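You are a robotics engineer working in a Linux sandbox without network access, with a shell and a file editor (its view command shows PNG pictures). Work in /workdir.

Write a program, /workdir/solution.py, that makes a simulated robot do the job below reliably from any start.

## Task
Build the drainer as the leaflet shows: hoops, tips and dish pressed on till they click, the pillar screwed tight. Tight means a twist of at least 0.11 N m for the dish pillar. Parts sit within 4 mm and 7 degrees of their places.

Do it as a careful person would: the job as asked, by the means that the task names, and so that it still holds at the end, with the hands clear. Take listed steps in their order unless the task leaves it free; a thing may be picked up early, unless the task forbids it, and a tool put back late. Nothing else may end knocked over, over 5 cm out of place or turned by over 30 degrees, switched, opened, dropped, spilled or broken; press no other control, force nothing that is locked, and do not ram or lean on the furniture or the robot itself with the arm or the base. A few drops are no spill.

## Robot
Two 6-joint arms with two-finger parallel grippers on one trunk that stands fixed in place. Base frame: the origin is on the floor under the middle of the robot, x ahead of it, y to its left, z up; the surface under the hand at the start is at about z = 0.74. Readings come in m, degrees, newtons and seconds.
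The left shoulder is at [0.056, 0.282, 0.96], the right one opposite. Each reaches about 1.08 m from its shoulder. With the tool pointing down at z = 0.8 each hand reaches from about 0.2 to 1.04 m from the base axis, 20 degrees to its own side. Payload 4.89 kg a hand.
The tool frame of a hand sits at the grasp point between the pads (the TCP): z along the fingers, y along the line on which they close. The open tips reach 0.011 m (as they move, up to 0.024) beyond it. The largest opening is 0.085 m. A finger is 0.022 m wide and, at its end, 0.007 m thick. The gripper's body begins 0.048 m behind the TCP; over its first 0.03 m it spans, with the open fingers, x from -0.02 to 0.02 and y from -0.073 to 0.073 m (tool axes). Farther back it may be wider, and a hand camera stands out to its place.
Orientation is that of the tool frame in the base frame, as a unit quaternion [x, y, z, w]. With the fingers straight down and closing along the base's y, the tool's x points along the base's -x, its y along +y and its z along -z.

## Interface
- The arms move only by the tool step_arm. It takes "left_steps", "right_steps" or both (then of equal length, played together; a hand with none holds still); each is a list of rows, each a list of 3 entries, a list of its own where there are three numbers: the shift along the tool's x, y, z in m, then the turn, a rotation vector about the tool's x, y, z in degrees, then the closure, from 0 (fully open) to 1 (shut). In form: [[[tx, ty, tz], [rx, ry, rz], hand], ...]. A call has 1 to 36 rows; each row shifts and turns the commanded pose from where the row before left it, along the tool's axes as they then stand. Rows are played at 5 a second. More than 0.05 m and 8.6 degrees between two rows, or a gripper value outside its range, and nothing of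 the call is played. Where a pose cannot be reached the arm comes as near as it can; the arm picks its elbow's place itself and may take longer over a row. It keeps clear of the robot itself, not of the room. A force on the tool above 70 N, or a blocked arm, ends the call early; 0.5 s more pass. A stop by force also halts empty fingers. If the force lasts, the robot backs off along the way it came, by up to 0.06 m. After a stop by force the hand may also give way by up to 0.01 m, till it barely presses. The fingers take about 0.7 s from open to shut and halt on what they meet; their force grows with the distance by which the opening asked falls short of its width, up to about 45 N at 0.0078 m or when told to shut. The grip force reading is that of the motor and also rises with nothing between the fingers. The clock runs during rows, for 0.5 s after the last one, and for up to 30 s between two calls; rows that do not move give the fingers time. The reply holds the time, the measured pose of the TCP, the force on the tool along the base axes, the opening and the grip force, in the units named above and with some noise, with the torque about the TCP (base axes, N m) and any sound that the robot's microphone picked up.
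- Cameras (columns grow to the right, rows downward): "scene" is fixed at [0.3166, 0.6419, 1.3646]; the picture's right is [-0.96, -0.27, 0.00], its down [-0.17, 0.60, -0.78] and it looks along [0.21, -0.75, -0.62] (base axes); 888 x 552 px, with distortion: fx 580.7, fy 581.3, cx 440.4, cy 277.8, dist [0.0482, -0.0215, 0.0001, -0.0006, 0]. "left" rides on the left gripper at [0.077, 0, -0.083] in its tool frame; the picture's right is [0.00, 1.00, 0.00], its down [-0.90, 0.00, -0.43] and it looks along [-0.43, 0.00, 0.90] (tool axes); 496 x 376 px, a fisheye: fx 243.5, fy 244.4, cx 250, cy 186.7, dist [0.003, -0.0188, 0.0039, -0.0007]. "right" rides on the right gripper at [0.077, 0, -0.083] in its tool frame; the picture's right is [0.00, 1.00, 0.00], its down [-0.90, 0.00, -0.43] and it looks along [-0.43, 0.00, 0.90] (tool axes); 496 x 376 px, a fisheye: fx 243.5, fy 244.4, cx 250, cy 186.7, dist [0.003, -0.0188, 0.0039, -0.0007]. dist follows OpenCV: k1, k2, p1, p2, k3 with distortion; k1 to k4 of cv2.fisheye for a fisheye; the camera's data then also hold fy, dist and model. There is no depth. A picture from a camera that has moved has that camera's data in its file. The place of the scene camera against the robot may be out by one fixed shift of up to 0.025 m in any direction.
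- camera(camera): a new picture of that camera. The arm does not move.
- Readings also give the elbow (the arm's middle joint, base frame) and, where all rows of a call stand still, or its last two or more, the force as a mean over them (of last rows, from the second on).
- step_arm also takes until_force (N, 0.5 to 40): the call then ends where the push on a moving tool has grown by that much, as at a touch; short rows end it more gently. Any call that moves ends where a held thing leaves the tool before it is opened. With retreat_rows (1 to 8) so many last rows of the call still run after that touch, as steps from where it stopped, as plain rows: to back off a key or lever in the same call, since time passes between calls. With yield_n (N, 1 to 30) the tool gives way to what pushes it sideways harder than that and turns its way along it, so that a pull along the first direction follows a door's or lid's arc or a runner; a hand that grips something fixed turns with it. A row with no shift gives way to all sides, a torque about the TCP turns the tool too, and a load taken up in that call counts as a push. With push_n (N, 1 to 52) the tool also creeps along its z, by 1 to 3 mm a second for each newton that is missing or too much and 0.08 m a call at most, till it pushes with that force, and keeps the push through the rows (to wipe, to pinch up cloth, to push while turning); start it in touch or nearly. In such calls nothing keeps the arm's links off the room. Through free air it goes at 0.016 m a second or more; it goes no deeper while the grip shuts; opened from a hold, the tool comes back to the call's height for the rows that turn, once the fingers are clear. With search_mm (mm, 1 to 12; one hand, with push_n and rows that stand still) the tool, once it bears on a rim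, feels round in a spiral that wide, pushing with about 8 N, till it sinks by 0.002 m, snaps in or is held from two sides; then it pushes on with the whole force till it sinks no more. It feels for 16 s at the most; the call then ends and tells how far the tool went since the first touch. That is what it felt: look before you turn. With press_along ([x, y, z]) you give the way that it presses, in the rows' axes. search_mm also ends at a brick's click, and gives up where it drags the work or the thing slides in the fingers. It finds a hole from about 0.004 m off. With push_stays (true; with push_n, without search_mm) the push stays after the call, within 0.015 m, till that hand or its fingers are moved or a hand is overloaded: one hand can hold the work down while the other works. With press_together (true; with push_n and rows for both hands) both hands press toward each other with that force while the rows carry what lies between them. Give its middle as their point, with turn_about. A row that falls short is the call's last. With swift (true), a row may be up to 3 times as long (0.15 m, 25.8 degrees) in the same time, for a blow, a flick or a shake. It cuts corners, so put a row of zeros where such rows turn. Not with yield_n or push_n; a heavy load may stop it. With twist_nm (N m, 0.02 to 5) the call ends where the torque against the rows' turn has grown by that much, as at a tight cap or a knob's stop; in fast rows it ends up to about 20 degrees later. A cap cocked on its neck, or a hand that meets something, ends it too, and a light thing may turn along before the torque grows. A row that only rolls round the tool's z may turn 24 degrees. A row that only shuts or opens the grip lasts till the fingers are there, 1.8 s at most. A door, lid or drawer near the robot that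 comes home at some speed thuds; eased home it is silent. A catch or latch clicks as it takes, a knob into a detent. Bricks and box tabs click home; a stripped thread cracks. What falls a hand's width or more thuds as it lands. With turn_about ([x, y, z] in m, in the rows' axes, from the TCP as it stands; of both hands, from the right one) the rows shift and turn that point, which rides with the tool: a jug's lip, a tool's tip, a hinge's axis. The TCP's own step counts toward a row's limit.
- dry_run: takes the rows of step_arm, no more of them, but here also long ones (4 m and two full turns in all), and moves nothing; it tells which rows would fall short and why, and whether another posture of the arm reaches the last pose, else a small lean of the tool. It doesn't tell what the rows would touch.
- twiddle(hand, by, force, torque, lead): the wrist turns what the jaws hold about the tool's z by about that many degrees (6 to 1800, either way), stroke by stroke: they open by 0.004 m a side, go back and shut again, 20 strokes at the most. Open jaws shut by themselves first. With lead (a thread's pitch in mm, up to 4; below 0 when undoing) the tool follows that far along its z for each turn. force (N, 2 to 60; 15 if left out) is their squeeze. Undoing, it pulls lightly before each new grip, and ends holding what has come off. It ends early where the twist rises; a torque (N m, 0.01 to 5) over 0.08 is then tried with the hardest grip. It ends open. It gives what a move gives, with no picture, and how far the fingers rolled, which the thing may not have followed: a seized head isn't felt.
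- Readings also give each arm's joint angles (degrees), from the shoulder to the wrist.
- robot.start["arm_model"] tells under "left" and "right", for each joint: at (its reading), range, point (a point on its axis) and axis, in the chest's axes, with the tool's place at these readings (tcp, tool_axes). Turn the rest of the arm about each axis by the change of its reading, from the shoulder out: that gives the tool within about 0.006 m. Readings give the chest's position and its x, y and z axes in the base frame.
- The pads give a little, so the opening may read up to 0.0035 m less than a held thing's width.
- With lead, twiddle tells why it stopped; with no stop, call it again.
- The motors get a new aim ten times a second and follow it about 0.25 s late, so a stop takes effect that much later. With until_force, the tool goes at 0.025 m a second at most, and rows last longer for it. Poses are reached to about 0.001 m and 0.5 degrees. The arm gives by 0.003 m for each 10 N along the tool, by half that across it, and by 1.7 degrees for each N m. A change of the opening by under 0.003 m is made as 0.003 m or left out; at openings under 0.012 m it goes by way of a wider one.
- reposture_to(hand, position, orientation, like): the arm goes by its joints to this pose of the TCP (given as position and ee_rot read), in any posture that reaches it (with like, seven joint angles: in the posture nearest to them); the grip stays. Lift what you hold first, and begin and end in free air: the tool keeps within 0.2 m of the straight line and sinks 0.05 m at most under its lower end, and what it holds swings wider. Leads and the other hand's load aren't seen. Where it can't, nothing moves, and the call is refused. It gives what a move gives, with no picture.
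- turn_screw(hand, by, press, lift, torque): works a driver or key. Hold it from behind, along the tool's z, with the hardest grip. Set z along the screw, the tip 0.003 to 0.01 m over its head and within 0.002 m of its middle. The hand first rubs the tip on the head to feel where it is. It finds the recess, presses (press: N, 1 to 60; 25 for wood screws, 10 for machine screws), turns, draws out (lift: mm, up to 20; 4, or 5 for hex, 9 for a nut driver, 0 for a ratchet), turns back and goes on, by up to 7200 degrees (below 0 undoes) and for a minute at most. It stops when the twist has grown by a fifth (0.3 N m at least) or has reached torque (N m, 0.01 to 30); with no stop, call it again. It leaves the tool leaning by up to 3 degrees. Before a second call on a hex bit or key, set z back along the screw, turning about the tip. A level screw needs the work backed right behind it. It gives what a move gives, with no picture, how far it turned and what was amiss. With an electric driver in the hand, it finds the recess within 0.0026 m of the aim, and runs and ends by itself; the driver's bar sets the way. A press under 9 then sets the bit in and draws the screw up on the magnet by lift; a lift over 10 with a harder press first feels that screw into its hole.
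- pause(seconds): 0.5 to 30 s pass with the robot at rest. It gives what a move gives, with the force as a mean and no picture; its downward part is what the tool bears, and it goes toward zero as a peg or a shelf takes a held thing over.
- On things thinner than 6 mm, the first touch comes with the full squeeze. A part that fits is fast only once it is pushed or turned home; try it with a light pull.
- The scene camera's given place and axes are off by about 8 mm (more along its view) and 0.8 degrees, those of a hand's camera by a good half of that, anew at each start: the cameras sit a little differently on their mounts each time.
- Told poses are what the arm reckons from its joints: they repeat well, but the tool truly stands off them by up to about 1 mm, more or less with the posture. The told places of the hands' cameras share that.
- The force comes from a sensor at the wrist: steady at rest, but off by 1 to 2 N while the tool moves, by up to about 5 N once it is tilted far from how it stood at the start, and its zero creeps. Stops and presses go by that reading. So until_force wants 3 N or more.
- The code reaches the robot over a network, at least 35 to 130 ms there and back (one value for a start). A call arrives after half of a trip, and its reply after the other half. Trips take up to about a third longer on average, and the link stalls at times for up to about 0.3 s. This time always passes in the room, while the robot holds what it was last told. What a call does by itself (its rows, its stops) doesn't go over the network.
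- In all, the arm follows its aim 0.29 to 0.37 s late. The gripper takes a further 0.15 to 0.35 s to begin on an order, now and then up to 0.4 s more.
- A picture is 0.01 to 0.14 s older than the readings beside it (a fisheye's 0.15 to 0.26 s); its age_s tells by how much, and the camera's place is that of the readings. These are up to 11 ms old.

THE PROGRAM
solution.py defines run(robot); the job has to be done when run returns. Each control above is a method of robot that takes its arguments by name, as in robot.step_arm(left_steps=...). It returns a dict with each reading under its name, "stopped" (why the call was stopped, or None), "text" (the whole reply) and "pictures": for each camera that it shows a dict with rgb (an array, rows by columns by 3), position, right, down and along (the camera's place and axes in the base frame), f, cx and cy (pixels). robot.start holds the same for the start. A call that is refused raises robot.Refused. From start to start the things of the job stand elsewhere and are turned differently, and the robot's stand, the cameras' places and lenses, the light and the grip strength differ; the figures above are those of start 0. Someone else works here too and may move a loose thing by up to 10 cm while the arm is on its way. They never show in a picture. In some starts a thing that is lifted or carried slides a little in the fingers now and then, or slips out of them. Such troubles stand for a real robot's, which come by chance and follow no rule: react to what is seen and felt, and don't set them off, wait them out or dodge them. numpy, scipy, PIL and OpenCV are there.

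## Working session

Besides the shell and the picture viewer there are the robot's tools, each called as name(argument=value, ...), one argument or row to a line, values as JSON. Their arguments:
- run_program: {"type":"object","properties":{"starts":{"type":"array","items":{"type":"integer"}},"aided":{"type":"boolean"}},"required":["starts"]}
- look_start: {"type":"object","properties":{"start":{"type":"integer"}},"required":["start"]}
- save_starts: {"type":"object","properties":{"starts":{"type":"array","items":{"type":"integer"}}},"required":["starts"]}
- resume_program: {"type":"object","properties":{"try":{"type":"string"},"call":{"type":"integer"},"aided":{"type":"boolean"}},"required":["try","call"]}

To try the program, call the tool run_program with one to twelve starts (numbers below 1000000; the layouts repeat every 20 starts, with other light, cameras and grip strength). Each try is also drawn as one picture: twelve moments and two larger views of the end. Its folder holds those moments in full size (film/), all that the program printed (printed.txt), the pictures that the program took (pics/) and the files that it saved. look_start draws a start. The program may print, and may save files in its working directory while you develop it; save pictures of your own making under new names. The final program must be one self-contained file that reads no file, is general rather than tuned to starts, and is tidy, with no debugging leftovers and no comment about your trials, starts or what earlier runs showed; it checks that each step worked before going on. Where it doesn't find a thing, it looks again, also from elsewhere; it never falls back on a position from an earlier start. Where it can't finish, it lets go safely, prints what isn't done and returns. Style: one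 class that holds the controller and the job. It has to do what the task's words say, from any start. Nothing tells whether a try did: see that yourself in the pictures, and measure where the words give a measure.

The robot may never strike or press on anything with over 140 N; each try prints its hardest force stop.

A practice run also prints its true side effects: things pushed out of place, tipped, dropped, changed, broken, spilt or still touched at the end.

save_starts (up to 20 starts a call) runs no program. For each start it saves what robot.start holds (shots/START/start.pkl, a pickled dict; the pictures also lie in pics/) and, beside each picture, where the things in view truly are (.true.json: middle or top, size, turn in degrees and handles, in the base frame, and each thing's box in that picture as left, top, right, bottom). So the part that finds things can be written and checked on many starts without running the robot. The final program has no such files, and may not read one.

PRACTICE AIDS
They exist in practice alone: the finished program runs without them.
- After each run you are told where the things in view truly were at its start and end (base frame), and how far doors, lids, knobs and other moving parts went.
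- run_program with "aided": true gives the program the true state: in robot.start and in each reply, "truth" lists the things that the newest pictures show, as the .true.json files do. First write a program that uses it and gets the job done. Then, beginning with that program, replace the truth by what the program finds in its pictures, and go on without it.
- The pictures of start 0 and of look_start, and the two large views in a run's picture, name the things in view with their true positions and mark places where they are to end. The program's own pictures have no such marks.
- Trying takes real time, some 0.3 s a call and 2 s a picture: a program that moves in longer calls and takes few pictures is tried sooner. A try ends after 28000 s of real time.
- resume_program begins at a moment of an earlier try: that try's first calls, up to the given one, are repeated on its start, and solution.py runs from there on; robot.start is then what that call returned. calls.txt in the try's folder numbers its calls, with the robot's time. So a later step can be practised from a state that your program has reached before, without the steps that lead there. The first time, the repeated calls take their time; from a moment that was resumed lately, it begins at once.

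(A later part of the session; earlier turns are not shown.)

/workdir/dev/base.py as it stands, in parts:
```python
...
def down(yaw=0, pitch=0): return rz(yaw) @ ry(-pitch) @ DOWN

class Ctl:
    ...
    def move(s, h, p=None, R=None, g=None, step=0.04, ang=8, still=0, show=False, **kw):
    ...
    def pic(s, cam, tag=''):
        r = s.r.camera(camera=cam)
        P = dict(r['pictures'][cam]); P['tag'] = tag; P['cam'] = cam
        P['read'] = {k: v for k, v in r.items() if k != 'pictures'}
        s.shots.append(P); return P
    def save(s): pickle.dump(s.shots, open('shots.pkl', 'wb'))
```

View /workdir/v/a.png

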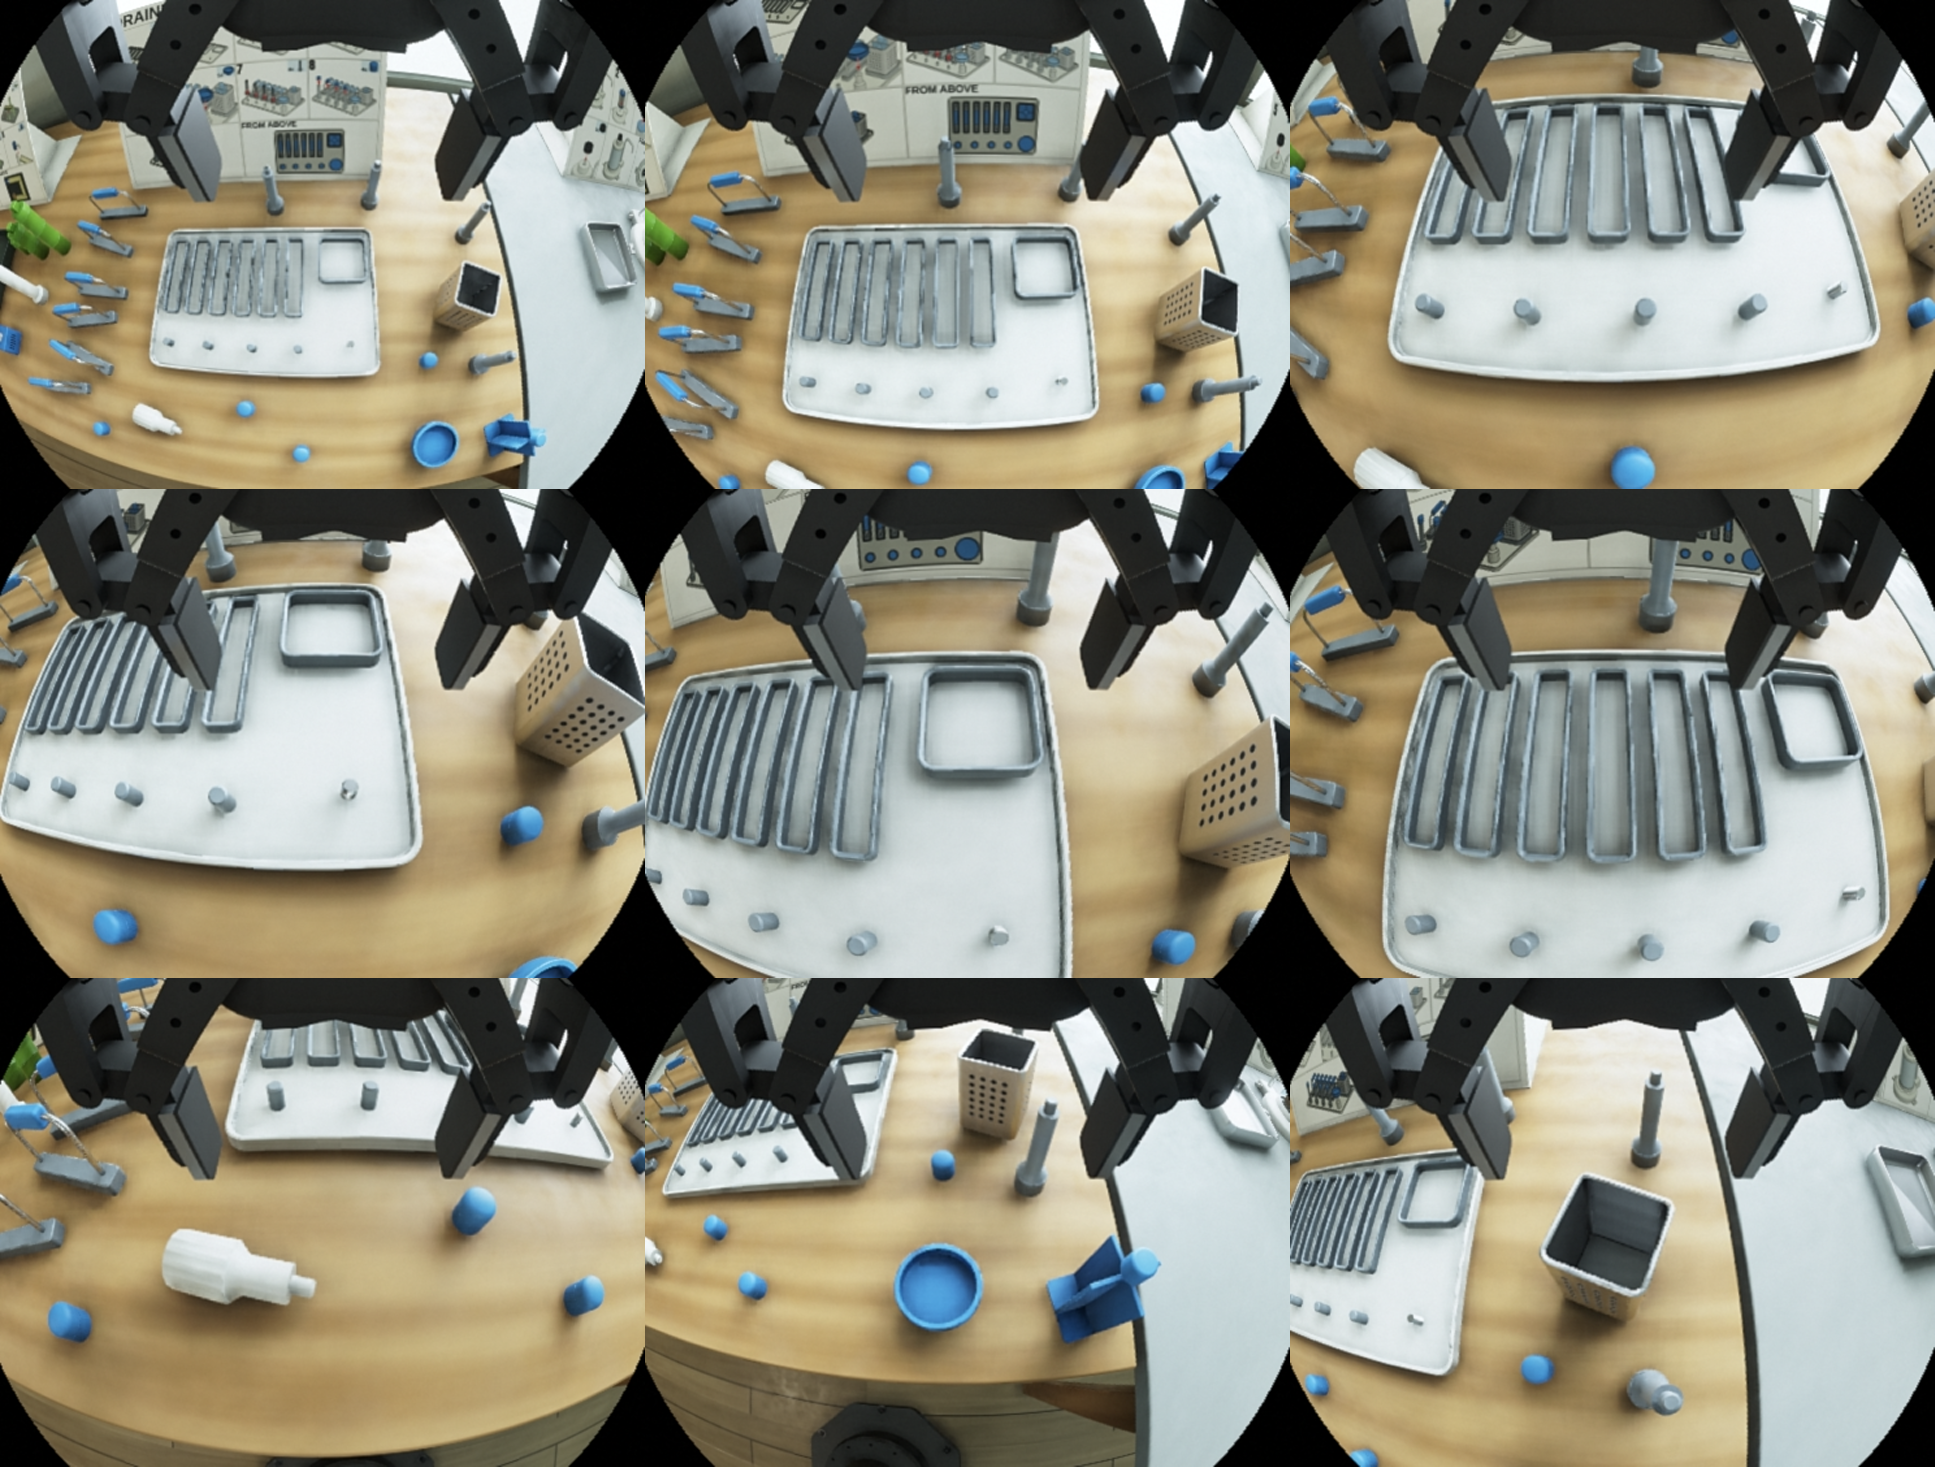

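View /workdir/v/b.png

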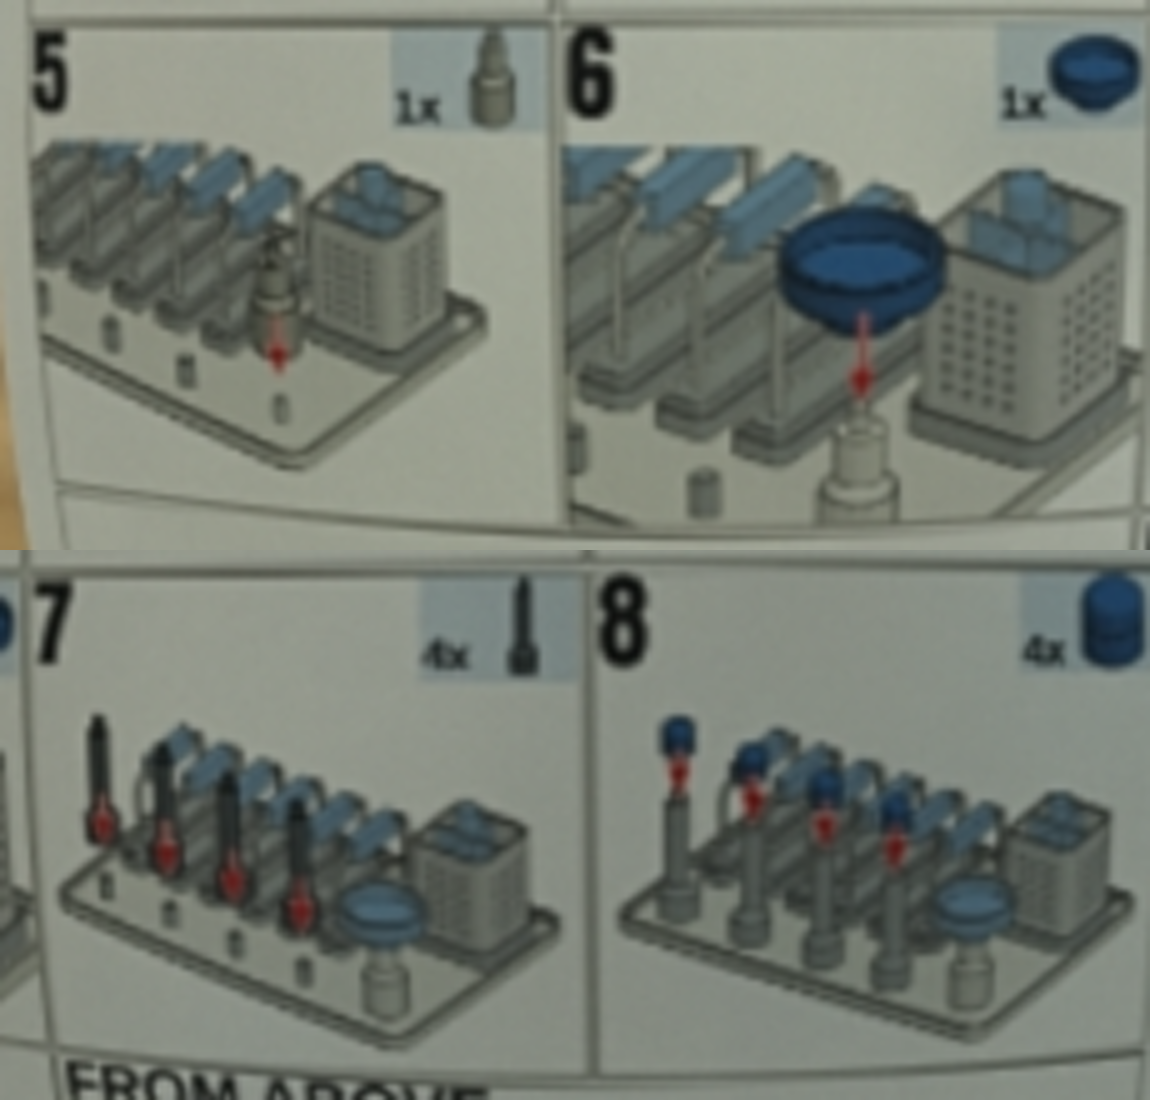

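```bash
cd /workdir; cat > dev/e2.py <<'EOF'
def run(robot):
    c = Ctl(robot)
    def look(h,p,R,tag):
        c.move(h,p,R,still=2); c.pic(h,tag)
    c.move('left', [0.55, 0.45, 1.1], down(0))
    h='right'
    T=np.array([0.595,-0.025,0.75])
    def around(h,T,yaw,pitch,d,tag,back=0.0):
        R=down(yaw,pitch)
        p=np.array(T)-R[:,2]*d-R[:,0]*back
        look(h,p,R,tag)
    for yaw,pitch,d,b in [(0,0,.2,0.02),(0,0,.12,0.0),(60,0,.13,0.02),(120,0,.13,0.02),(60,25,.17,0.02),(0,25,.15,0.02),(0,-20,.17,0.04),(-60,0,.13,0.02),(-120,0,.13,0.02),(-60,25,.17,0.02)]:
        around(h,T,yaw,pitch,d,'tray',b)
    c.move(h,[0.56,-0.05,0.9],down(0))
    look(h,[0.54,-0.12,0.79],down(0),'tray')
    look(h,[0.54,0.05,0.79],down(0),'tray')
    look(h,[0.56,-0.05,0.79],down(0,20),'tray')
    look(h,[0.66,-0.10,0.79],down(0),'tray')
    look(h,[0.68,0.04,0.79],down(0),'tray')
    c.move(h,[0.66,-0.03,0.85],down(0))
    look(h,[0.69,-0.03,0.83],down(0,30),'peg')
    look(h,[0.735,-0.03,0.86],down(0),'peg')
    look(h,[0.73,-0.03,0.86],down(70),'peg')
    c.move(h,[0.44,0.1,0.88],down(0))
    look(h,[0.43,0.11,0.78],down(0),'pillar')
    look(h,[0.46,0.10,0.78],down(-20),'pillar')
    look(h,[0.42,0.10,0.785],down(-20,35),'pillar')
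    look(h,[0.42,0.11,0.79],down(70,0),'pillar')
    look(h,[0.42,0.11,0.79],down(70,25),'pillar')
    c.move(h,[0.45,-0.007,0.8],down(0))
    look(h,[0.45,-0.007,0.775],down(0),'tip')
    look(h,[0.44,-0.007,0.775],down(0,35),'tip')
    look(h,[0.45,-0.007,0.775],down(-60),'tip')
    c.move(h,[0.41,-0.22,0.88],down(0))
    look(h,[0.41,-0.25,0.86],down(0),'dish')
    look(h,[0.40,-0.25,0.86],down(-90),'dish')
    look(h,[0.39,-0.23,0.79],down(-90,0),'dish')
    look(h,[0.39,-0.20,0.785],down(-90,35),'dish')
    c.move(h,[0.39,-0.22,0.88],down(-90))
    look(h,[0.39,-0.33,0.86],down(-90),'div')
    look(h,[0.39,-0.33,0.86],down(-20),'div')
    look(h,[0.37,-0.33,0.86],down(10,30),'div')
    look(h,[0.39,-0.33,0.86],down(60),'div')
    look(h,[0.43,-0.33,0.86],down(0),'div')
    look(h,[0.574,-0.277,0.86],down(0),'cup')
    look(h,[0.62,-0.277,0.86],down(-20),'cup')
    look(h,[0.574,-0.277,0.86],down(70),'cup')
    look(h,[0.574,-0.277,0.86],down(-80),'cup')
    c.move(h,[0.55,-0.45,1.0],down(0))
    h='left'
    for yaw,pitch,d,b in [(0,0,.2,0.02),(0,0,.12,0.0),(60,0,.13,0.02),(120,0,.13,0.02),(60,25,.17,0.02),(0,25,.15,0.02),(0,-20,.17,0.04),(-60,0,.13,0.02),(-120,0,.13,0.02),(-60,25,.17,0.02)]:
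        around(h,T,yaw,pitch,d,'tray',b)
    c.move(h,[0.43,0.2,0.95],down(0))
    look(h,[0.43,0.285,0.85],down(0),'hoop')
    look(h,[0.40,0.285,0.84],down(0,30),'hoop')
    look(h,[0.43,0.285,0.85],down(50),'hoop')
    look(h,[0.43,0.285,0.84],down(99),'hoop')
    look(h,[0.43,0.33,0.85],down(99),'hoop')
    c.move(h,[0.5,0.12,1.0],down(0))
    # gripper of the left seen by the right
    c.move('right',[0.5,-0.12,1.03],down(90,55),still=2)
    for yaw in (90,0):
        c.move('left',[0.5,0.10,1.0],down(yaw))
        for g in (0,0.5,1.0):
            c.move('left',g=g,still=6,show=True); c.pic('right','grip'); c.pic('left','own')
    for g in (0.8,0.7,0.6,0.4,0.3,0.2,0.1):
        c.move('left',g=g,still=6,show=True); c.pic('left','own')
    c.save()
EOF
cat dev/base.py dev/e2.py > solution.py
python3 -c "
import json,pickle
for i in range(20):
    s=pickle.load(open(f'/workdir/shots/{i}/start.pkl','rb'))
    t=json.load(open(f'/workdir/shots/{i}/pics/000_scene.true.json'))['things'][0]
    print(i,t['foot_top_z'],s['left_position'],s['left_ee_rot'],s['right_position'],s['right_ee_rot'],s['pictures']['left']['f'],s['pictures']['left']['rgb'].shape,s['chest position'])
"
```

```text
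0 [0.74, 0.835] [0.6504, 0.2677, 1.0827] [0.0, 1.0, 0.0, 0.0] [0.646, -0.3107, 0.9943] [0.0, 1.0, 0.001, 0.0] 243.5 (376, 496, 3) [0.0002, 0.0001, 0.96]
1 [0.74, 0.835] [0.6096, 0.3147, 1.0073] [0.0, 1.0, 0.0, 0.0] [0.5231, -0.2013, 1.0112] [0.0, 1.0, 0.0, -0.001] 243.5 (376, 496, 3) [0.0001, -0.0, 0.9602]
2 [0.74, 0.835] [0.5923, 0.2126, 0.9964] [0.0, 1.0, 0.0, 0.0] [0.5522, -0.2717, 1.0445] [0.0, 1.0, 0.0, -0.001] 243.5 (376, 496, 3) [0.0001, -0.0001, 0.9601]
3 [0.74, 0.835] [0.6961, 0.3318, 0.9771] [0.0, 1.0, 0.0, 0.001] [0.533, -0.1734, 1.0581] [0.0, 1.0, 0.0, 0.0] 243.5 (376, 496, 3) [-0.0001, -0.0001, 0.9601]
4 [0.74, 0.835] [0.5395, 0.151, 0.9844] [0.0, 1.0, 0.001, -0.001] [0.5361, -0.3428, 0.9992] [-0.001, 1.0, 0.0, 0.001] 243.5 (376, 496, 3) [-0.0001, -0.0001, 0.9599]
5 [0.74, 0.835] [0.5994, 0.2759, 1.0328] [0.0, 1.0, 0.0, 0.0] [0.5644, -0.2221, 1.0456] [0.0, 1.0, 0.0, 0.0] 243.5 (376, 496, 3) [0.0001, -0.0, 0.96]
6 [0.74, 0.835] [0.6756, 0.2649, 1.052] [-0.001, 1.0, 0.0, 0.001] [0.6785, -0.4027, 0.9805] [0.0, 1.0, 0.0, 0.0] 243.5 (376, 496, 3) [0.0, -0.0, 0.96]
7 [0.74, 0.835] [0.5547, 0.0808, 1.0712] [0.0, 1.0, 0.0, 0.001] [0.5095, -0.3489, 1.0802] [0.0, 1.0, 0.0, 0.0] 243.5 (376, 496, 3) [0.0001, 0.0001, 0.96]
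8 [0.74, 0.835] [0.5447, 0.1335, 1.0417] [0.001, 1.0, 0.0, 0.001] [0.5161, -0.2178, 1.0112] [-0.001, 1.0, 0.0, 0.0] 243.5 (376, 496, 3) [-0.0, -0.0, 0.9599]
9 [0.74, 0.835] [0.6784, 0.2694, 1.0344] [0.0, 1.0, 0.0, 0.0] [0.6161, -0.2153, 1.0505] [0.0, 1.0, 0.0, 0.0] 243.5 (376, 496, 3) [0.0001, -0.0001, 0.96]
10 [0.74, 0.835] [0.6032, 0.2527, 1.0244] [0.0, 1.0, 0.0, 0.0] [0.6605, -0.3354, 0.9806] [0.0, 1.0, 0.0, 0.0] 243.5 (376, 496, 3) [0.0, -0.0002, 0.9601]
11 [0.74, 0.835] [0.6071, 0.1914, 1.0757] [-0.002, 1.0, -0.001, -0.001] [0.5856, -0.253, 1.0194] [0.001, 1.0, 0.0, 0.0] 243.5 (376, 496, 3) [-0.0001, -0.0001, 0.96]
12 [0.74, 0.835] [0.6189, 0.4637, 0.9871] [0.0, 1.0, 0.0, 0.0] [0.6136, -0.1012, 1.0652] [0.0, 1.0, 0.0, 0.0] 243.5 (376, 496, 3) [-0.0, -0.0, 0.9601]
13 [0.74, 0.835] [0.6611, 0.4017, 1.0053] [0.0, 1.0, 0.0, 0.0] [0.5574, -0.0585, 1.0331] [0.0, 1.0, 0.001, 0.001] 243.5 (376, 496, 3) [-0.0, -0.0001, 0.9599]
14 [0.74, 0.835] [0.6355, 0.2314, 1.0108] [0.0, 1.0, 0.001, 0.001] [0.5721, -0.3183, 1.042] [-0.001, 1.0, 0.0, 0.0] 243.5 (376, 496, 3) [-0.0001, 0.0001, 0.9598]
15 [0.74, 0.835] [0.5525, 0.0941, 1.0219] [0.0, 1.0, 0.0, 0.0] [0.6149, -0.4628, 1.0706] [-0.001, 1.0, 0.001, 0.0] 243.5 (376, 496, 3) [0.0, 0.0002, 0.9599]
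16 [0.74, 0.835] [0.6237, 0.1703, 1.061] [0.0, 1.0, 0.0, 0.0] [0.6749, -0.2802, 0.985] [0.0, 1.0, 0.0, 0.0] 243.5 (376, 496, 3) [0.0, -0.0001, 0.96]
17 [0.74, 0.835] [0.5585, 0.0427, 1.0766] [0.001, 1.0, 0.0, 0.0] [0.5033, -0.4982, 1.0359] [-0.001, 1.0, 0.0, 0.001] 243.5 (376, 496, 3) [0.0001, -0.0, 0.96]
18 [0.74, 0.835] [0.5334, 0.2835, 1.0596] [0.0, 1.0, 0.0, 0.0] [0.6717, -0.2481, 0.9765] [0.0, 1.0, 0.0, 0.0] 243.5 (376, 496, 3) [0.0001, -0.0002, 0.96]
19 [0.74, 0.835] [0.6416, 0.1853, 1.0446] [0.0, 1.0, 0.0, 0.0] [0.6713, -0.3252, 1.0324] [0.0, 1.0, 0.0, 0.0] 243.5 (376, 496, 3) [0.0, -0.0001, 0.96]
```

run_program(
  starts=[0],
)

```text
start 0: the program ran to its end; ended at 197 s after 153 calls; force stops 0; side effects: none; picture: runs/003_start0/film.png
truly, at the start (base frame, m): cup peg middle [0.728, -0.03, 0.787], turned -39.0 degrees; cup peg middle [0.737, -0.169, 0.787], turned 123.0 degrees; cup peg middle [0.492, -0.301, 0.787], turned -118.0 degrees; cup peg middle [0.68, -0.308, 0.787], turned 179.0 degrees; chopstick cup middle [0.574, -0.277, 0.78], turned 158.0 degrees; cup divider middle [0.389, -0.334, 0.787], turned 103.0 degrees; plate hoop middle [0.431, 0.285, 0.776], turned -171.0 degrees; plate hoop middle [0.485, 0.243, 0.776], turned 166.0 degrees; plate hoop middle [0.542, 0.247, 0.776], turned -169.0 degrees; plate hoop middle [0.588, 0.236, 0.776], turned 179.0 degrees; plate hoop middle [0.726, 0.235, 0.776], turned -178.0 degrees; plate hoop middle [0.666, 0.242, 0.776], turned 166.0 degrees; peg tip middle [0.449, -0.007, 0.751], turned 112.0 degrees; peg tip middle [0.397, -0.074, 0.751], turned -69.0 degrees; peg tip middle [0.386, 0.205, 0.751], turned -23.0 degrees; peg tip middle [0.505, -0.229, 0.751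], turned 145.0 degrees
truly, at the end (base frame, m): cup peg middle [0.728, -0.03, 0.787], turned -39.0 degrees; cup peg middle [0.737, -0.169, 0.787], turned 123.0 degrees; cup peg middle [0.492, -0.301, 0.787], turned -118.0 degrees; cup peg middle [0.728, -0.335, 0.787], turned 172.0 degrees; chopstick cup middle [0.693, -0.312, 0.78], turned 144.0 degrees; cup divider middle [0.389, -0.334, 0.787], turned 103.0 degrees; plate hoop middle [0.431, 0.285, 0.776], turned -171.0 degrees; plate hoop middle [0.485, 0.243, 0.776], turned 166.0 degrees; plate hoop middle [0.542, 0.247, 0.776], turned -169.0 degrees; plate hoop middle [0.588, 0.236, 0.776], turned 179.0 degrees; plate hoop middle [0.726, 0.235, 0.776], turned -178.0 degrees; plate hoop middle [0.666, 0.242, 0.776], turned 166.0 degrees; peg tip middle [0.449, -0.007, 0.751], turned 112.0 degrees; peg tip middle [0.397, -0.074, 0.751], turned -69.0 degrees; peg tip middle [0.386, 0.205, 0.751], turned -23.0 degrees; peg tip middle [0.505, -0.229, 0.751], turned 145.0 degrees
 162.2 left [0.5111, 0.1002, 0.997] F [0.3, 0.3, 0.2] T [-0.02, 0.08, 0.01] w 0.0853 0.1 None ["left joints allow a turn about the tool's z of: [280.0, -60.0]"]
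 165.0 left [0.5111, 0.1002, 0.997] F [0.3, 0.1, 0.3] T [0.01, 0.07, 0.0] w 0.0425 0.1 None ["left joints allow a turn about the tool's z of: [280.0, -60.0]"]
 167.7 left [0.5111, 0.1002, 0.997] F [0.0, 0.1, 0.4] T [-0.01, 0.03, 0.01] w 0.0 28.0 None ["left joints allow a turn about the tool's z of: [280.0, -60.0]"]
 173.8 left [0.5114, 0.1003, 0.9971] F [0.0, -0.4, 0.9] T [0.08, 0.0, -0.01] w 0.0853 0.1 None ["left joints allow a turn about the tool's z of: [190.0, -150.0]"]
 176.9 left [0.5114, 0.1003, 0.9971] F [0.1, -0.2, 1.0] T [0.06, 0.02, -0.02] w 0.0428 0.0 None ["left joints allow a turn about the tool's z of: [190.0, -150.0]"]
 179.7 left [0.5114, 0.1003, 0.9971] F [0.2, -0.1, 0.9] T [0.05, 0.03, -0.01] w 0.0 36.7 None ["left joints allow a turn about the tool's z of: [190.0, -150.0]"]
 182.3 left [0.5114, 0.1003, 0.9971] F [0.3, -0.6, 1.0] T [0.12, 0.04, -0.02] w 0.0168 0.0 None ["left joints allow a turn about the tool's z of: [190.0, -150.0]"]
 184.8 left [0.5114, 0.1003, 0.9971] F [0.3, -0.3, 0.9] T [0.09, 0.04, -0.03] w 0.026 0.1 None ["left joints allow a turn about the tool's z of: [190.0, -150.0]"]
 187.1 left [0.5114, 0.1003, 0.9971] F [0.3, -0.3, 0.9] T [0.08, 0.03, -0.02] w 0.034 0.0 None ["left joints allow a turn about the tool's z of: [190.0, -150.0]"]
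 189.6 left [0.5114, 0.1003, 0.9971] F [0.3, -0.3, 0.8] T [0.07, 0.05, -0.02] w 0.0508 0.1 None ["left joints allow a turn about the tool's z of: [190.0, -150.0]"]
 192.2 left [0.5114, 0.1003, 0.9971] F [0.4, -0.3, 0.7] T [0.06, 0.05, -0.01] w 0.06 0.1 None ["left joints allow a turn about the tool's z of: [190.0, -150.0]"]
 194.7 left [0.5114, 0.1003, 0.9971] F [0.2, -0.2, 0.9] T [0.07, 0.04, -0.01] w 0.068 0.1 None ["left joints allow a turn about the tool's z of: [190.0, -150.0]"]
 197.2 left [0.5114, 0.1003, 0.9971] F [0.3, -0.3, 1.0] T [0.07, 0.04, -0.01] w 0.0767 0.0 None ["left joints allow a turn about the tool's z of: [190.0, -150.0]"]
```

```bash
cd /workdir; head -c 1500 runs/003_start0/printed.txt; python3 - <<'EOF'
import pickle,cv2,numpy as np
S=pickle.load(open('/workdir/runs/003_start0/shots.pkl','rb'))
for i,s in enumerate(S):
    h=s['cam'];r=s['read']
    print(i,s['tag'],h,r['time_s'],r[h+'_position'],r[h+'_ee_rot'],[int(a) for a in r[h+'_joint angles']])
ims=[cv2.resize(s['rgb'][::-1,::-1],None,fx=.6,fy=.6,interpolation=cv2.INTER_AREA).copy() for s in S[15:39]]
for i,m in enumerate(ims): cv2.putText(m,str(15+i),(130,20),0,.6,(255,255,0),2)
cv2.imwrite('/workdir/v/a.png',np.vstack([np.hstack(ims[6*i:6*i+6]) for i in range(4)])[:,:,::-1])
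EOF
```

```text
 162.2 left [0.5111, 0.1002, 0.997] F [0.3, 0.3, 0.2] T [-0.02, 0.08, 0.01] w 0.0853 0.1 None ["left joints allow a turn about the tool's z of: [280.0, -60.0]"]
 165.0 left [0.5111, 0.1002, 0.997] F [0.3, 0.1, 0.3] T [0.01, 0.07, 0.0] w 0.0425 0.1 None ["left joints allow a turn about the tool's z of: [280.0, -60.0]"]
 167.7 left [0.5111, 0.1002, 0.997] F [0.0, 0.1, 0.4] T [-0.01, 0.03, 0.01] w 0.0 28.0 None ["left joints allow a turn about the tool's z of: [280.0, -60.0]"]
 173.8 left [0.5114, 0.1003, 0.9971] F [0.0, -0.4, 0.9] T [0.08, 0.0, -0.01] w 0.0853 0.1 None ["left joints allow a turn about the tool's z of: [190.0, -150.0]"]
 176.9 left [0.5114, 0.1003, 0.9971] F [0.1, -0.2, 1.0] T [0.06, 0.02, -0.02] w 0.0428 0.0 None ["left joints allow a turn about the tool's z of: [190.0, -150.0]"]
 179.7 left [0.5114, 0.1003, 0.9971] F [0.2, -0.1, 0.9] T [0.05, 0.03, -0.01] w 0.0 36.7 None ["left joints allow a turn about the tool's z of: [190.0, -150.0]"]
 182.3 left [0.5114, 0.1003, 0.9971] F [0.3, -0.6, 1.0] T [0.12, 0.04, -0.02] w 0.0168 0.0 None ["left joints allow a turn about the tool's z of: [190.0, -150.0]"]
 184.8 left [0.5114, 0.1003, 0.9971] F [0.3, -0.3, 0.9] T [0.09, 0.04, -0.03] w 0.026 0.1 None ["left joints allow a turn about the tool's z of: [190.0, -150.0]"]
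 187.1 left [0.5114, 0.1003, 0.9971] F [0.3, -0.3, 0.9] T [0.08, 0.03, -0.02] w 0.034 0.0 None ["left joints allow a turn about the tool's z of: [190.0, -150.0]"]
 189.6 left [0.5114, 0.1003, 0.9971] F [0.Traceback (most recent call last):
  File "<stdin>", line 5, in <module>
KeyError: 'time_s'
```

View /workdir/v/a.png

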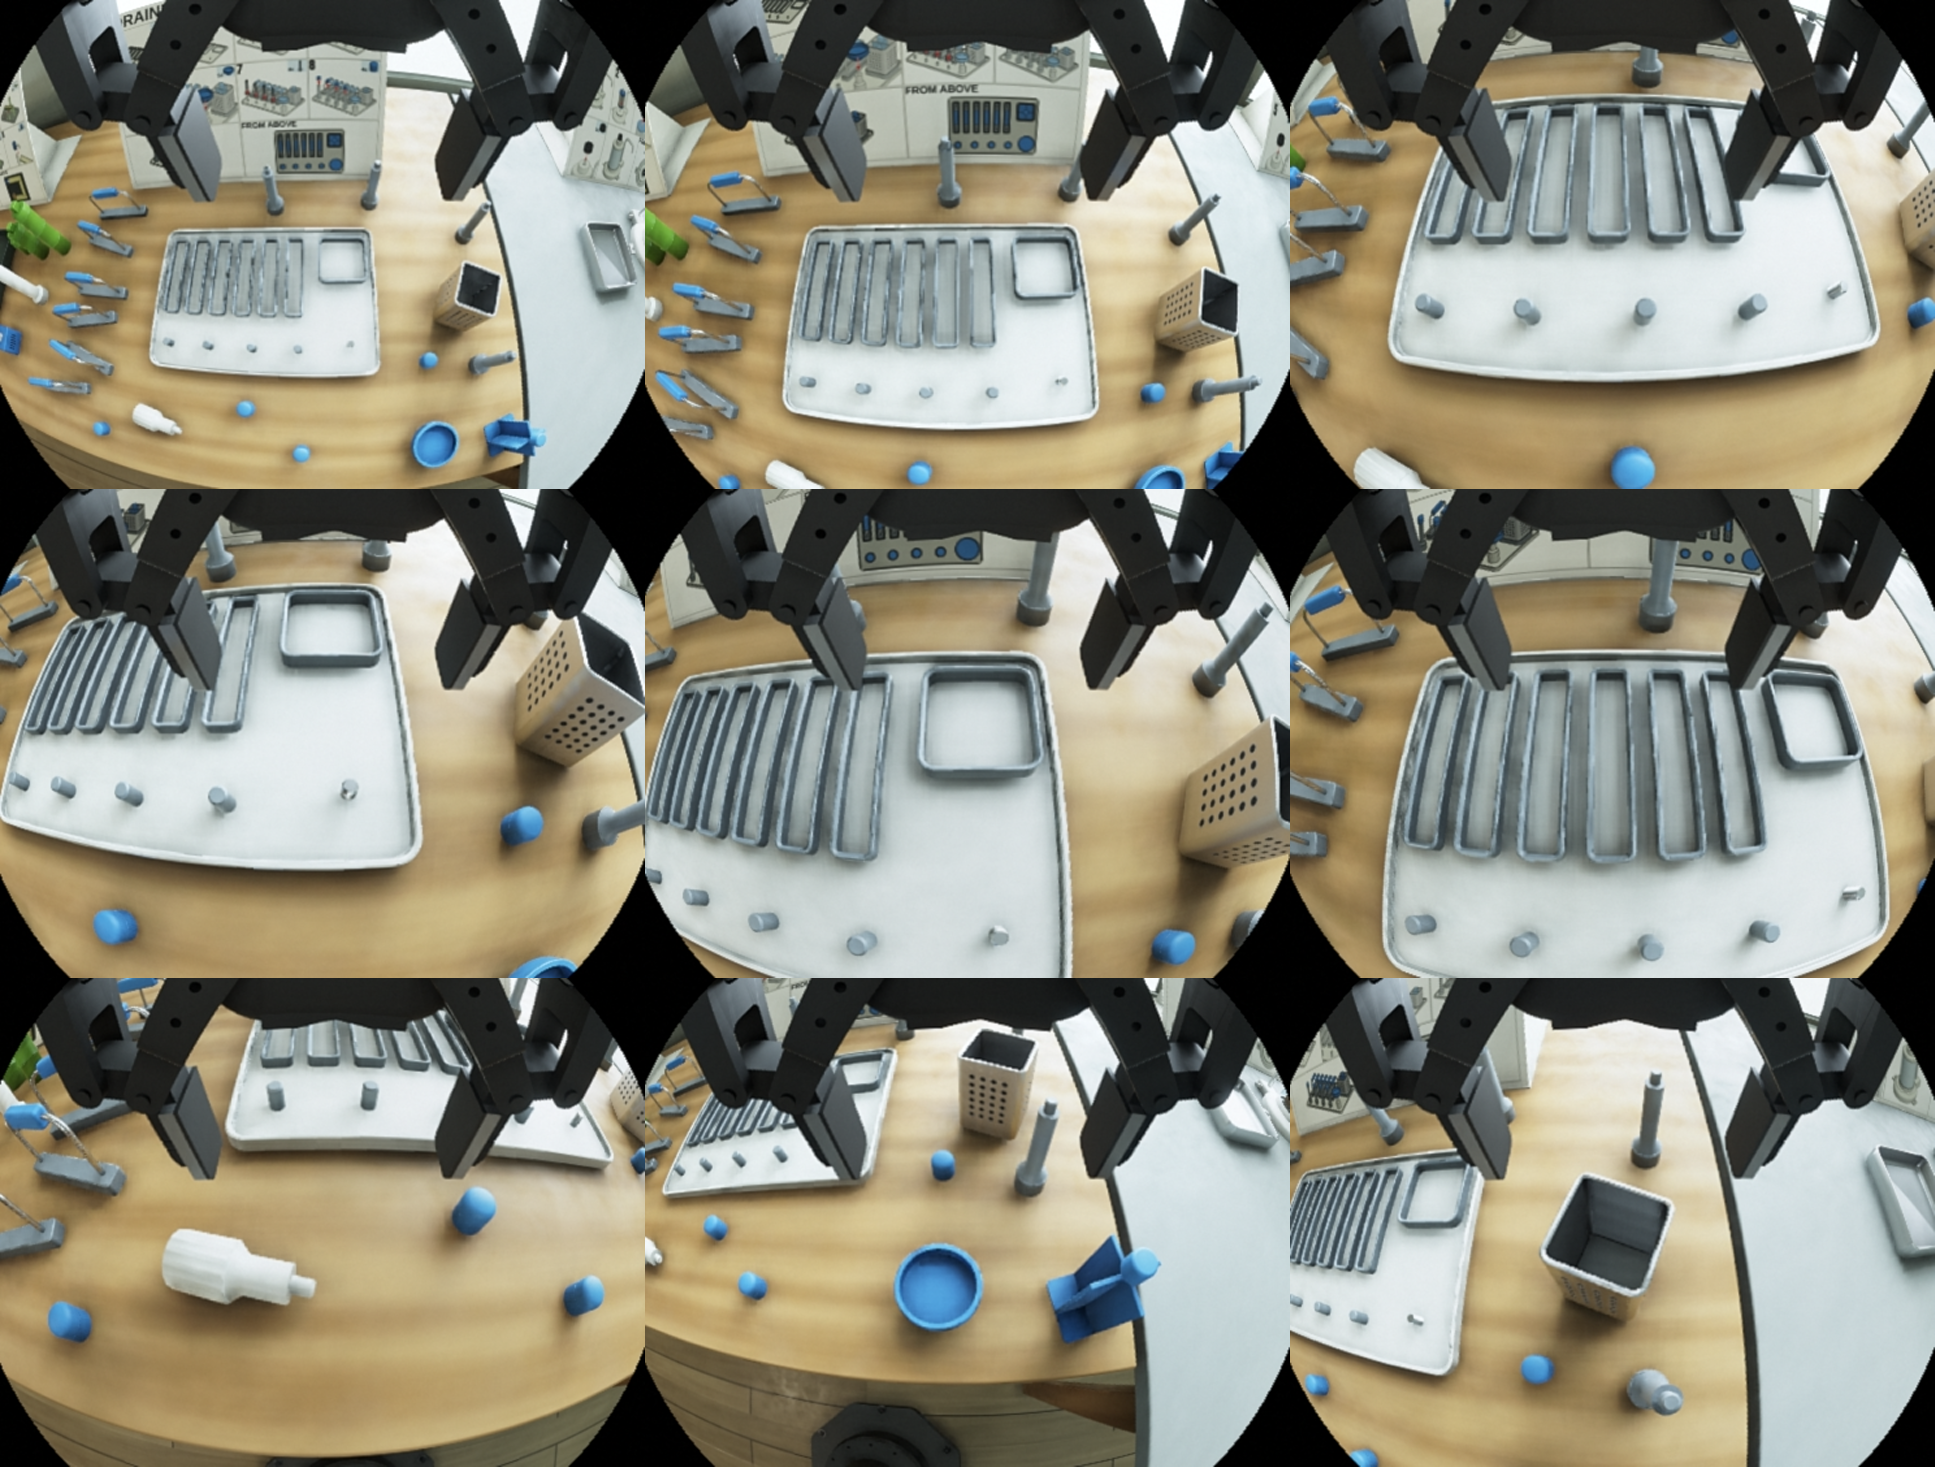

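```bash
cd /workdir; python3 - <<'EOF'
import pickle,cv2,numpy as np
S=pickle.load(open('/workdir/runs/003_start0/shots.pkl','rb'))
print(S[0]['read'])
for i,s in enumerate(S[:54]):
    print(i,s['tag'],s['position'],s['along'],end=' | ' if i%2==0 else '\n')
ims=[cv2.resize(s['rgb'][::-1,::-1],None,fx=.6,fy=.6,interpolation=cv2.INTER_AREA).copy() for s in S[9:39]]
for i,m in enumerate(ims): cv2.putText(m,str(9+i),(130,20),0,.6,(255,255,0),2)
cv2.imwrite('/workdir/v/a.png',np.vstack([np.hstack(ims[6*i:6*i+6]) for i in range(5)])[:,:,::-1])
EOF
```

```text
{'stopped': None, 'text': 'taken', 'taken': ''}
0 tray [ 0.5377 -0.0253  1.0324] [ 0.429   0.001  -0.9033] | 1 tray [ 0.5169 -0.0256  0.9526] [ 4.285e-01  6.000e-04 -9.035e-01]
2 tray [ 0.5663 -0.0747  0.9624] [ 0.2124  0.3737 -0.9029] | 3 tray [ 0.623  -0.0742  0.9627] [-0.2163  0.3737 -0.902 ]
4 tray [ 0.5147 -0.1622  0.9553] [ 0.386   0.6698 -0.6344] | 5 tray [ 0.4445 -0.0246  0.9373] [ 0.7694 -0.0013 -0.6388]
6 tray [ 0.6464 -0.0249  1.0002] [ 0.0961 -0.0019 -0.9953] | 7 tray [0.566  0.0231 0.9635] [ 0.2133 -0.37   -0.9043]
8 tray [0.6227 0.0232 0.9633] [-0.2157 -0.37   -0.9037] | 9 tray [0.5151 0.1125 0.9549] [ 0.3815 -0.6705 -0.6364]
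10 tray [ 0.4621 -0.1198  0.8732] [ 0.4281  0.0021 -0.9037] | 11 tray [0.4625 0.0499 0.8736] [ 0.4273  0.0019 -0.9041]
12 tray [ 0.4585 -0.0501  0.8422] [ 0.7105  0.0014 -0.7036] | 13 tray [ 0.5821 -0.1005  0.8729] [ 0.4277 -0.0016 -0.904 ]
14 tray [0.6024 0.0402 0.8733] [ 0.4279 -0.0015 -0.9038] | 15 peg [ 0.5814 -0.0302  0.8638] [ 8.210e-01  5.000e-04 -5.709e-01]
16 peg [ 0.6577 -0.0302  0.9428] [ 4.261e-01 -9.000e-04 -9.047e-01] | 17 peg [ 0.7031 -0.1019  0.9427] [ 0.1479  0.4013 -0.9039]
18 pillar [0.3521 0.1094 0.863 ] [ 0.4295  0.0012 -0.9031] | 19 pillar [0.3871 0.1264 0.8631] [ 0.403  -0.1468 -0.9034]
20 pillar [0.3157 0.1376 0.8093] [ 0.8164 -0.2942 -0.4969] | 21 pillar [0.3933 0.0379 0.8732] [ 0.1447  0.4046 -0.903 ]
22 pillar [0.3835 0.0117 0.8334] [ 0.2644  0.7232 -0.6379] | 23 tip [ 0.3721 -0.0066  0.858 ] [ 0.4314 -0.     -0.9022]
24 tip [ 0.3285 -0.0074  0.7987] [ 0.8701  0.0011 -0.493 ] | 25 tip [0.4107 0.0594 0.858 ] [ 0.2134 -0.3718 -0.9035]
26 dish [ 0.3316 -0.2491  0.9432] [ 0.4295 -0.0041 -0.903 ] | 27 dish [ 0.3988 -0.1727  0.9427] [-0.0017 -0.4333 -0.9013]
28 dish [ 0.3887 -0.153   0.8725] [-0.0014 -0.433  -0.9014] | 29 dish [ 0.3894 -0.0892  0.8093] [-0.0014 -0.8694 -0.4942]
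30 div [ 0.3882 -0.2523  0.9429] [ 0.0024 -0.4314 -0.9022] | 31 div [ 0.3163 -0.3036  0.9427] [ 0.4037 -0.1489 -0.9027]
32 div [ 0.2755 -0.3302  0.9127] [ 0.705   0.0133 -0.709 ] | 33 div [ 0.3603 -0.3943  0.9455] [ 0.1131  0.3581 -0.9268]
34 div [ 0.375  -0.3292  0.9449] [ 0.2484 -0.0515 -0.9673] | 35 cup [ 0.5237 -0.303   0.9215] [ 0.2549 -0.0397 -0.9661]
36 cup [ 0.5762 -0.2863  0.9157] [ 0.2187 -0.1725 -0.9604] | 37 cup [ 0.5586 -0.383   0.9082] [ 0.0534  0.3971 -0.9162]
38 cup [ 0.5987 -0.2402  0.9063] [-0.1708 -0.3983 -0.9012] | 39 tray [ 0.5391 -0.0257  1.0334] [ 4.294e-01 -3.000e-04 -9.031e-01]
40 tray [ 0.5189 -0.0255  0.9537] [ 4.295e-01 -5.000e-04 -9.030e-01] | 41 tray [ 0.5672 -0.074   0.9644] [ 0.2133  0.3721 -0.9034]
42 tray [ 0.6247 -0.0744  0.9641] [-0.2155  0.3717 -0.903 ] | 43 tray [ 0.5177 -0.1627  0.9572] [ 0.3809  0.6681 -0.6393]
44 tray [ 0.4463 -0.0258  0.9389] [ 0.7691  0.0029 -0.6391] | 45 tray [ 0.6485 -0.0258  1.0016] [ 9.070e-02  9.000e-04 -9.958e-01]
46 tray [0.5671 0.0241 0.9639] [ 0.2158 -0.3739 -0.902 ] | 47 tray [0.624  0.0241 0.9647] [-0.215  -0.3719 -0.903 ]
48 tray [0.5172 0.112  0.9562] [ 0.3822 -0.6714 -0.6349] | 49 hoop [0.354  0.2853 0.9348] [ 0.4269 -0.0046 -0.9043]
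50 hoop [0.297  0.2853 0.8813] [ 0.7949 -0.0036 -0.6067] | 51 hoop [0.3884 0.2254 0.9361] [ 0.2294  0.3333 -0.9145]
52 hoop [0.4498 0.2087 0.9238] [-0.1152  0.4236 -0.8985] | 53 hoop [0.4497 0.2534 0.9336] [-0.1153  0.4238 -0.8983]
```

View /workdir/v/a.png

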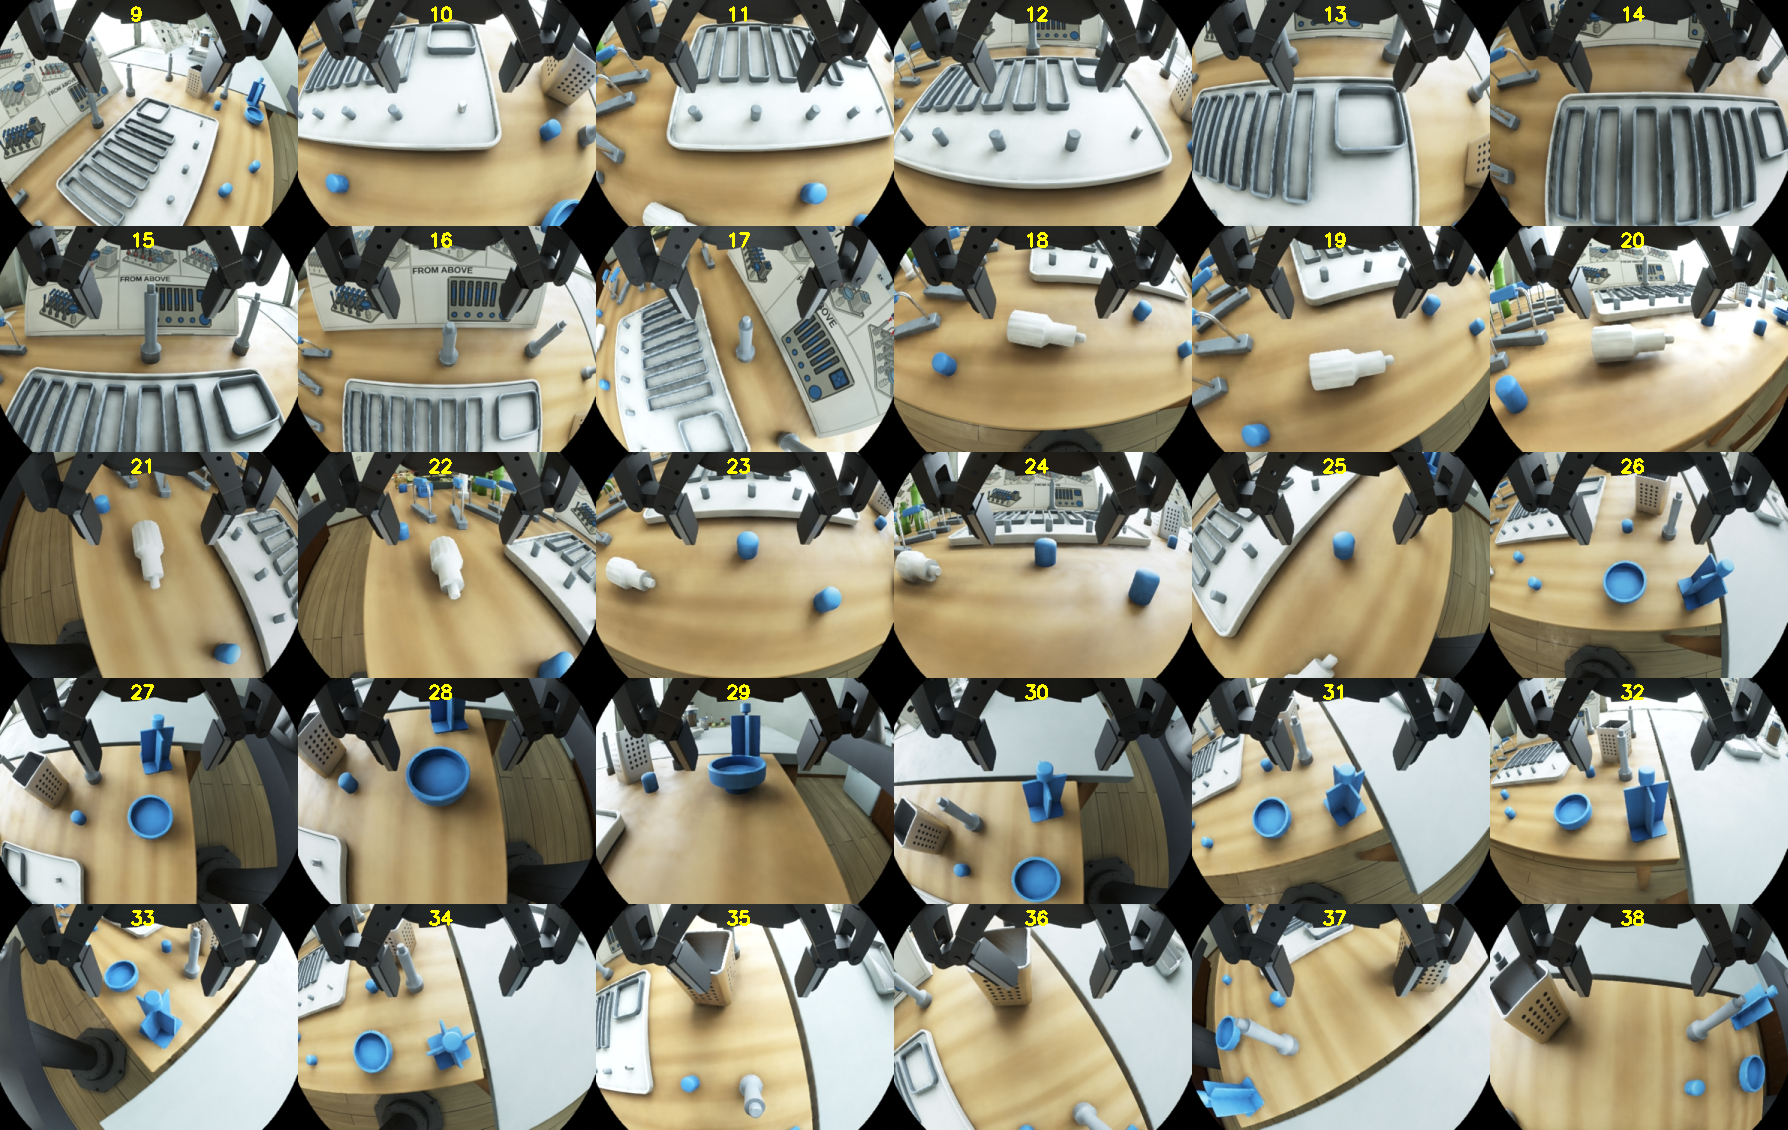

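```bash
cd /workdir; cat > dev/geo0.py <<'EOF'
import numpy as np, cv2, pickle
from types import SimpleNamespace as NS
from scipy.spatial.transform import Rotation as Rot
def mkview(P):
    R=np.array([P['right'],P['down'],P['along']]).T
    u,_,vt=np.linalg.svd(R)
    return NS(R0=u@vt,p0=np.array(P['position']),R=u@vt,p=np.array(P['position']),f=np.array([P['f'],P['fy']]),c=np.array([P['cx'],P['cy']]),k=np.array(P['dist']),rgb=P['rgb'],cam=P.get('cam'))
def project(v,X):
    q=(X-v.p)@v.R
    r=np.hypot(q[...,0],q[...,1])+1e-9
    t=np.arctan2(r,q[...,2]);t2=t*t;k=v.k
    s=t*(1+t2*(k[0]+t2*(k[1]+t2*(k[2]+t2*k[3]))))/r
    return q[...,:2]*s[...,None]*v.f+v.c
def plane(v,o,ex,ey,w,h,res):
    X=np.array(o)+np.arange(w)[None,:,None]*res*np.array(ex)+np.arange(h)[:,None,None]*res*np.array(ey)
    uv=project(v,X).astype(np.float32)
    return cv2.remap(v.rgb,uv[...,0],uv[...,1],cv2.INTER_CUBIC)
EOF
python3 - <<'EOF'
import sys; sys.path.insert(0,'/workdir/dev')
from geo0 import *
from scipy.optimize import least_squares
S=pickle.load(open('/workdir/runs/003_start0/shots.pkl','rb'))
V=[mkview(s) for s in S]
# crop pins for a look
a=cv2.resize(S[12]['rgb'][::-1,::-1][60:330,:],None,fx=3,fy=3,interpolation=cv2.INTER_CUBIC)
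b=cv2.resize(S[13]['rgb'][::-1,::-1][110:360,:],None,fx=3,fy=3,interpolation=cv2.INTER_CUBIC)
cv2.imwrite('/workdir/v/a.png',np.vstack([a,b])[:,:,::-1])
im=plane(V[6],[0.72,0.15,0.752],[0,-1,0],[-1,0,0],1400,1000,0.00025).copy()
for x in range(0,1400,200): cv2.line(im,(x,0),(x,15),(255,0,0),1); cv2.putText(im,'%.2f'%(0.15-x*.00025),(x,30),0,.5,(255,0,0))
cv2.imwrite('/workdir/v/b.png',im[:,:,::-1])
EOF
```

```text
(no output)
```

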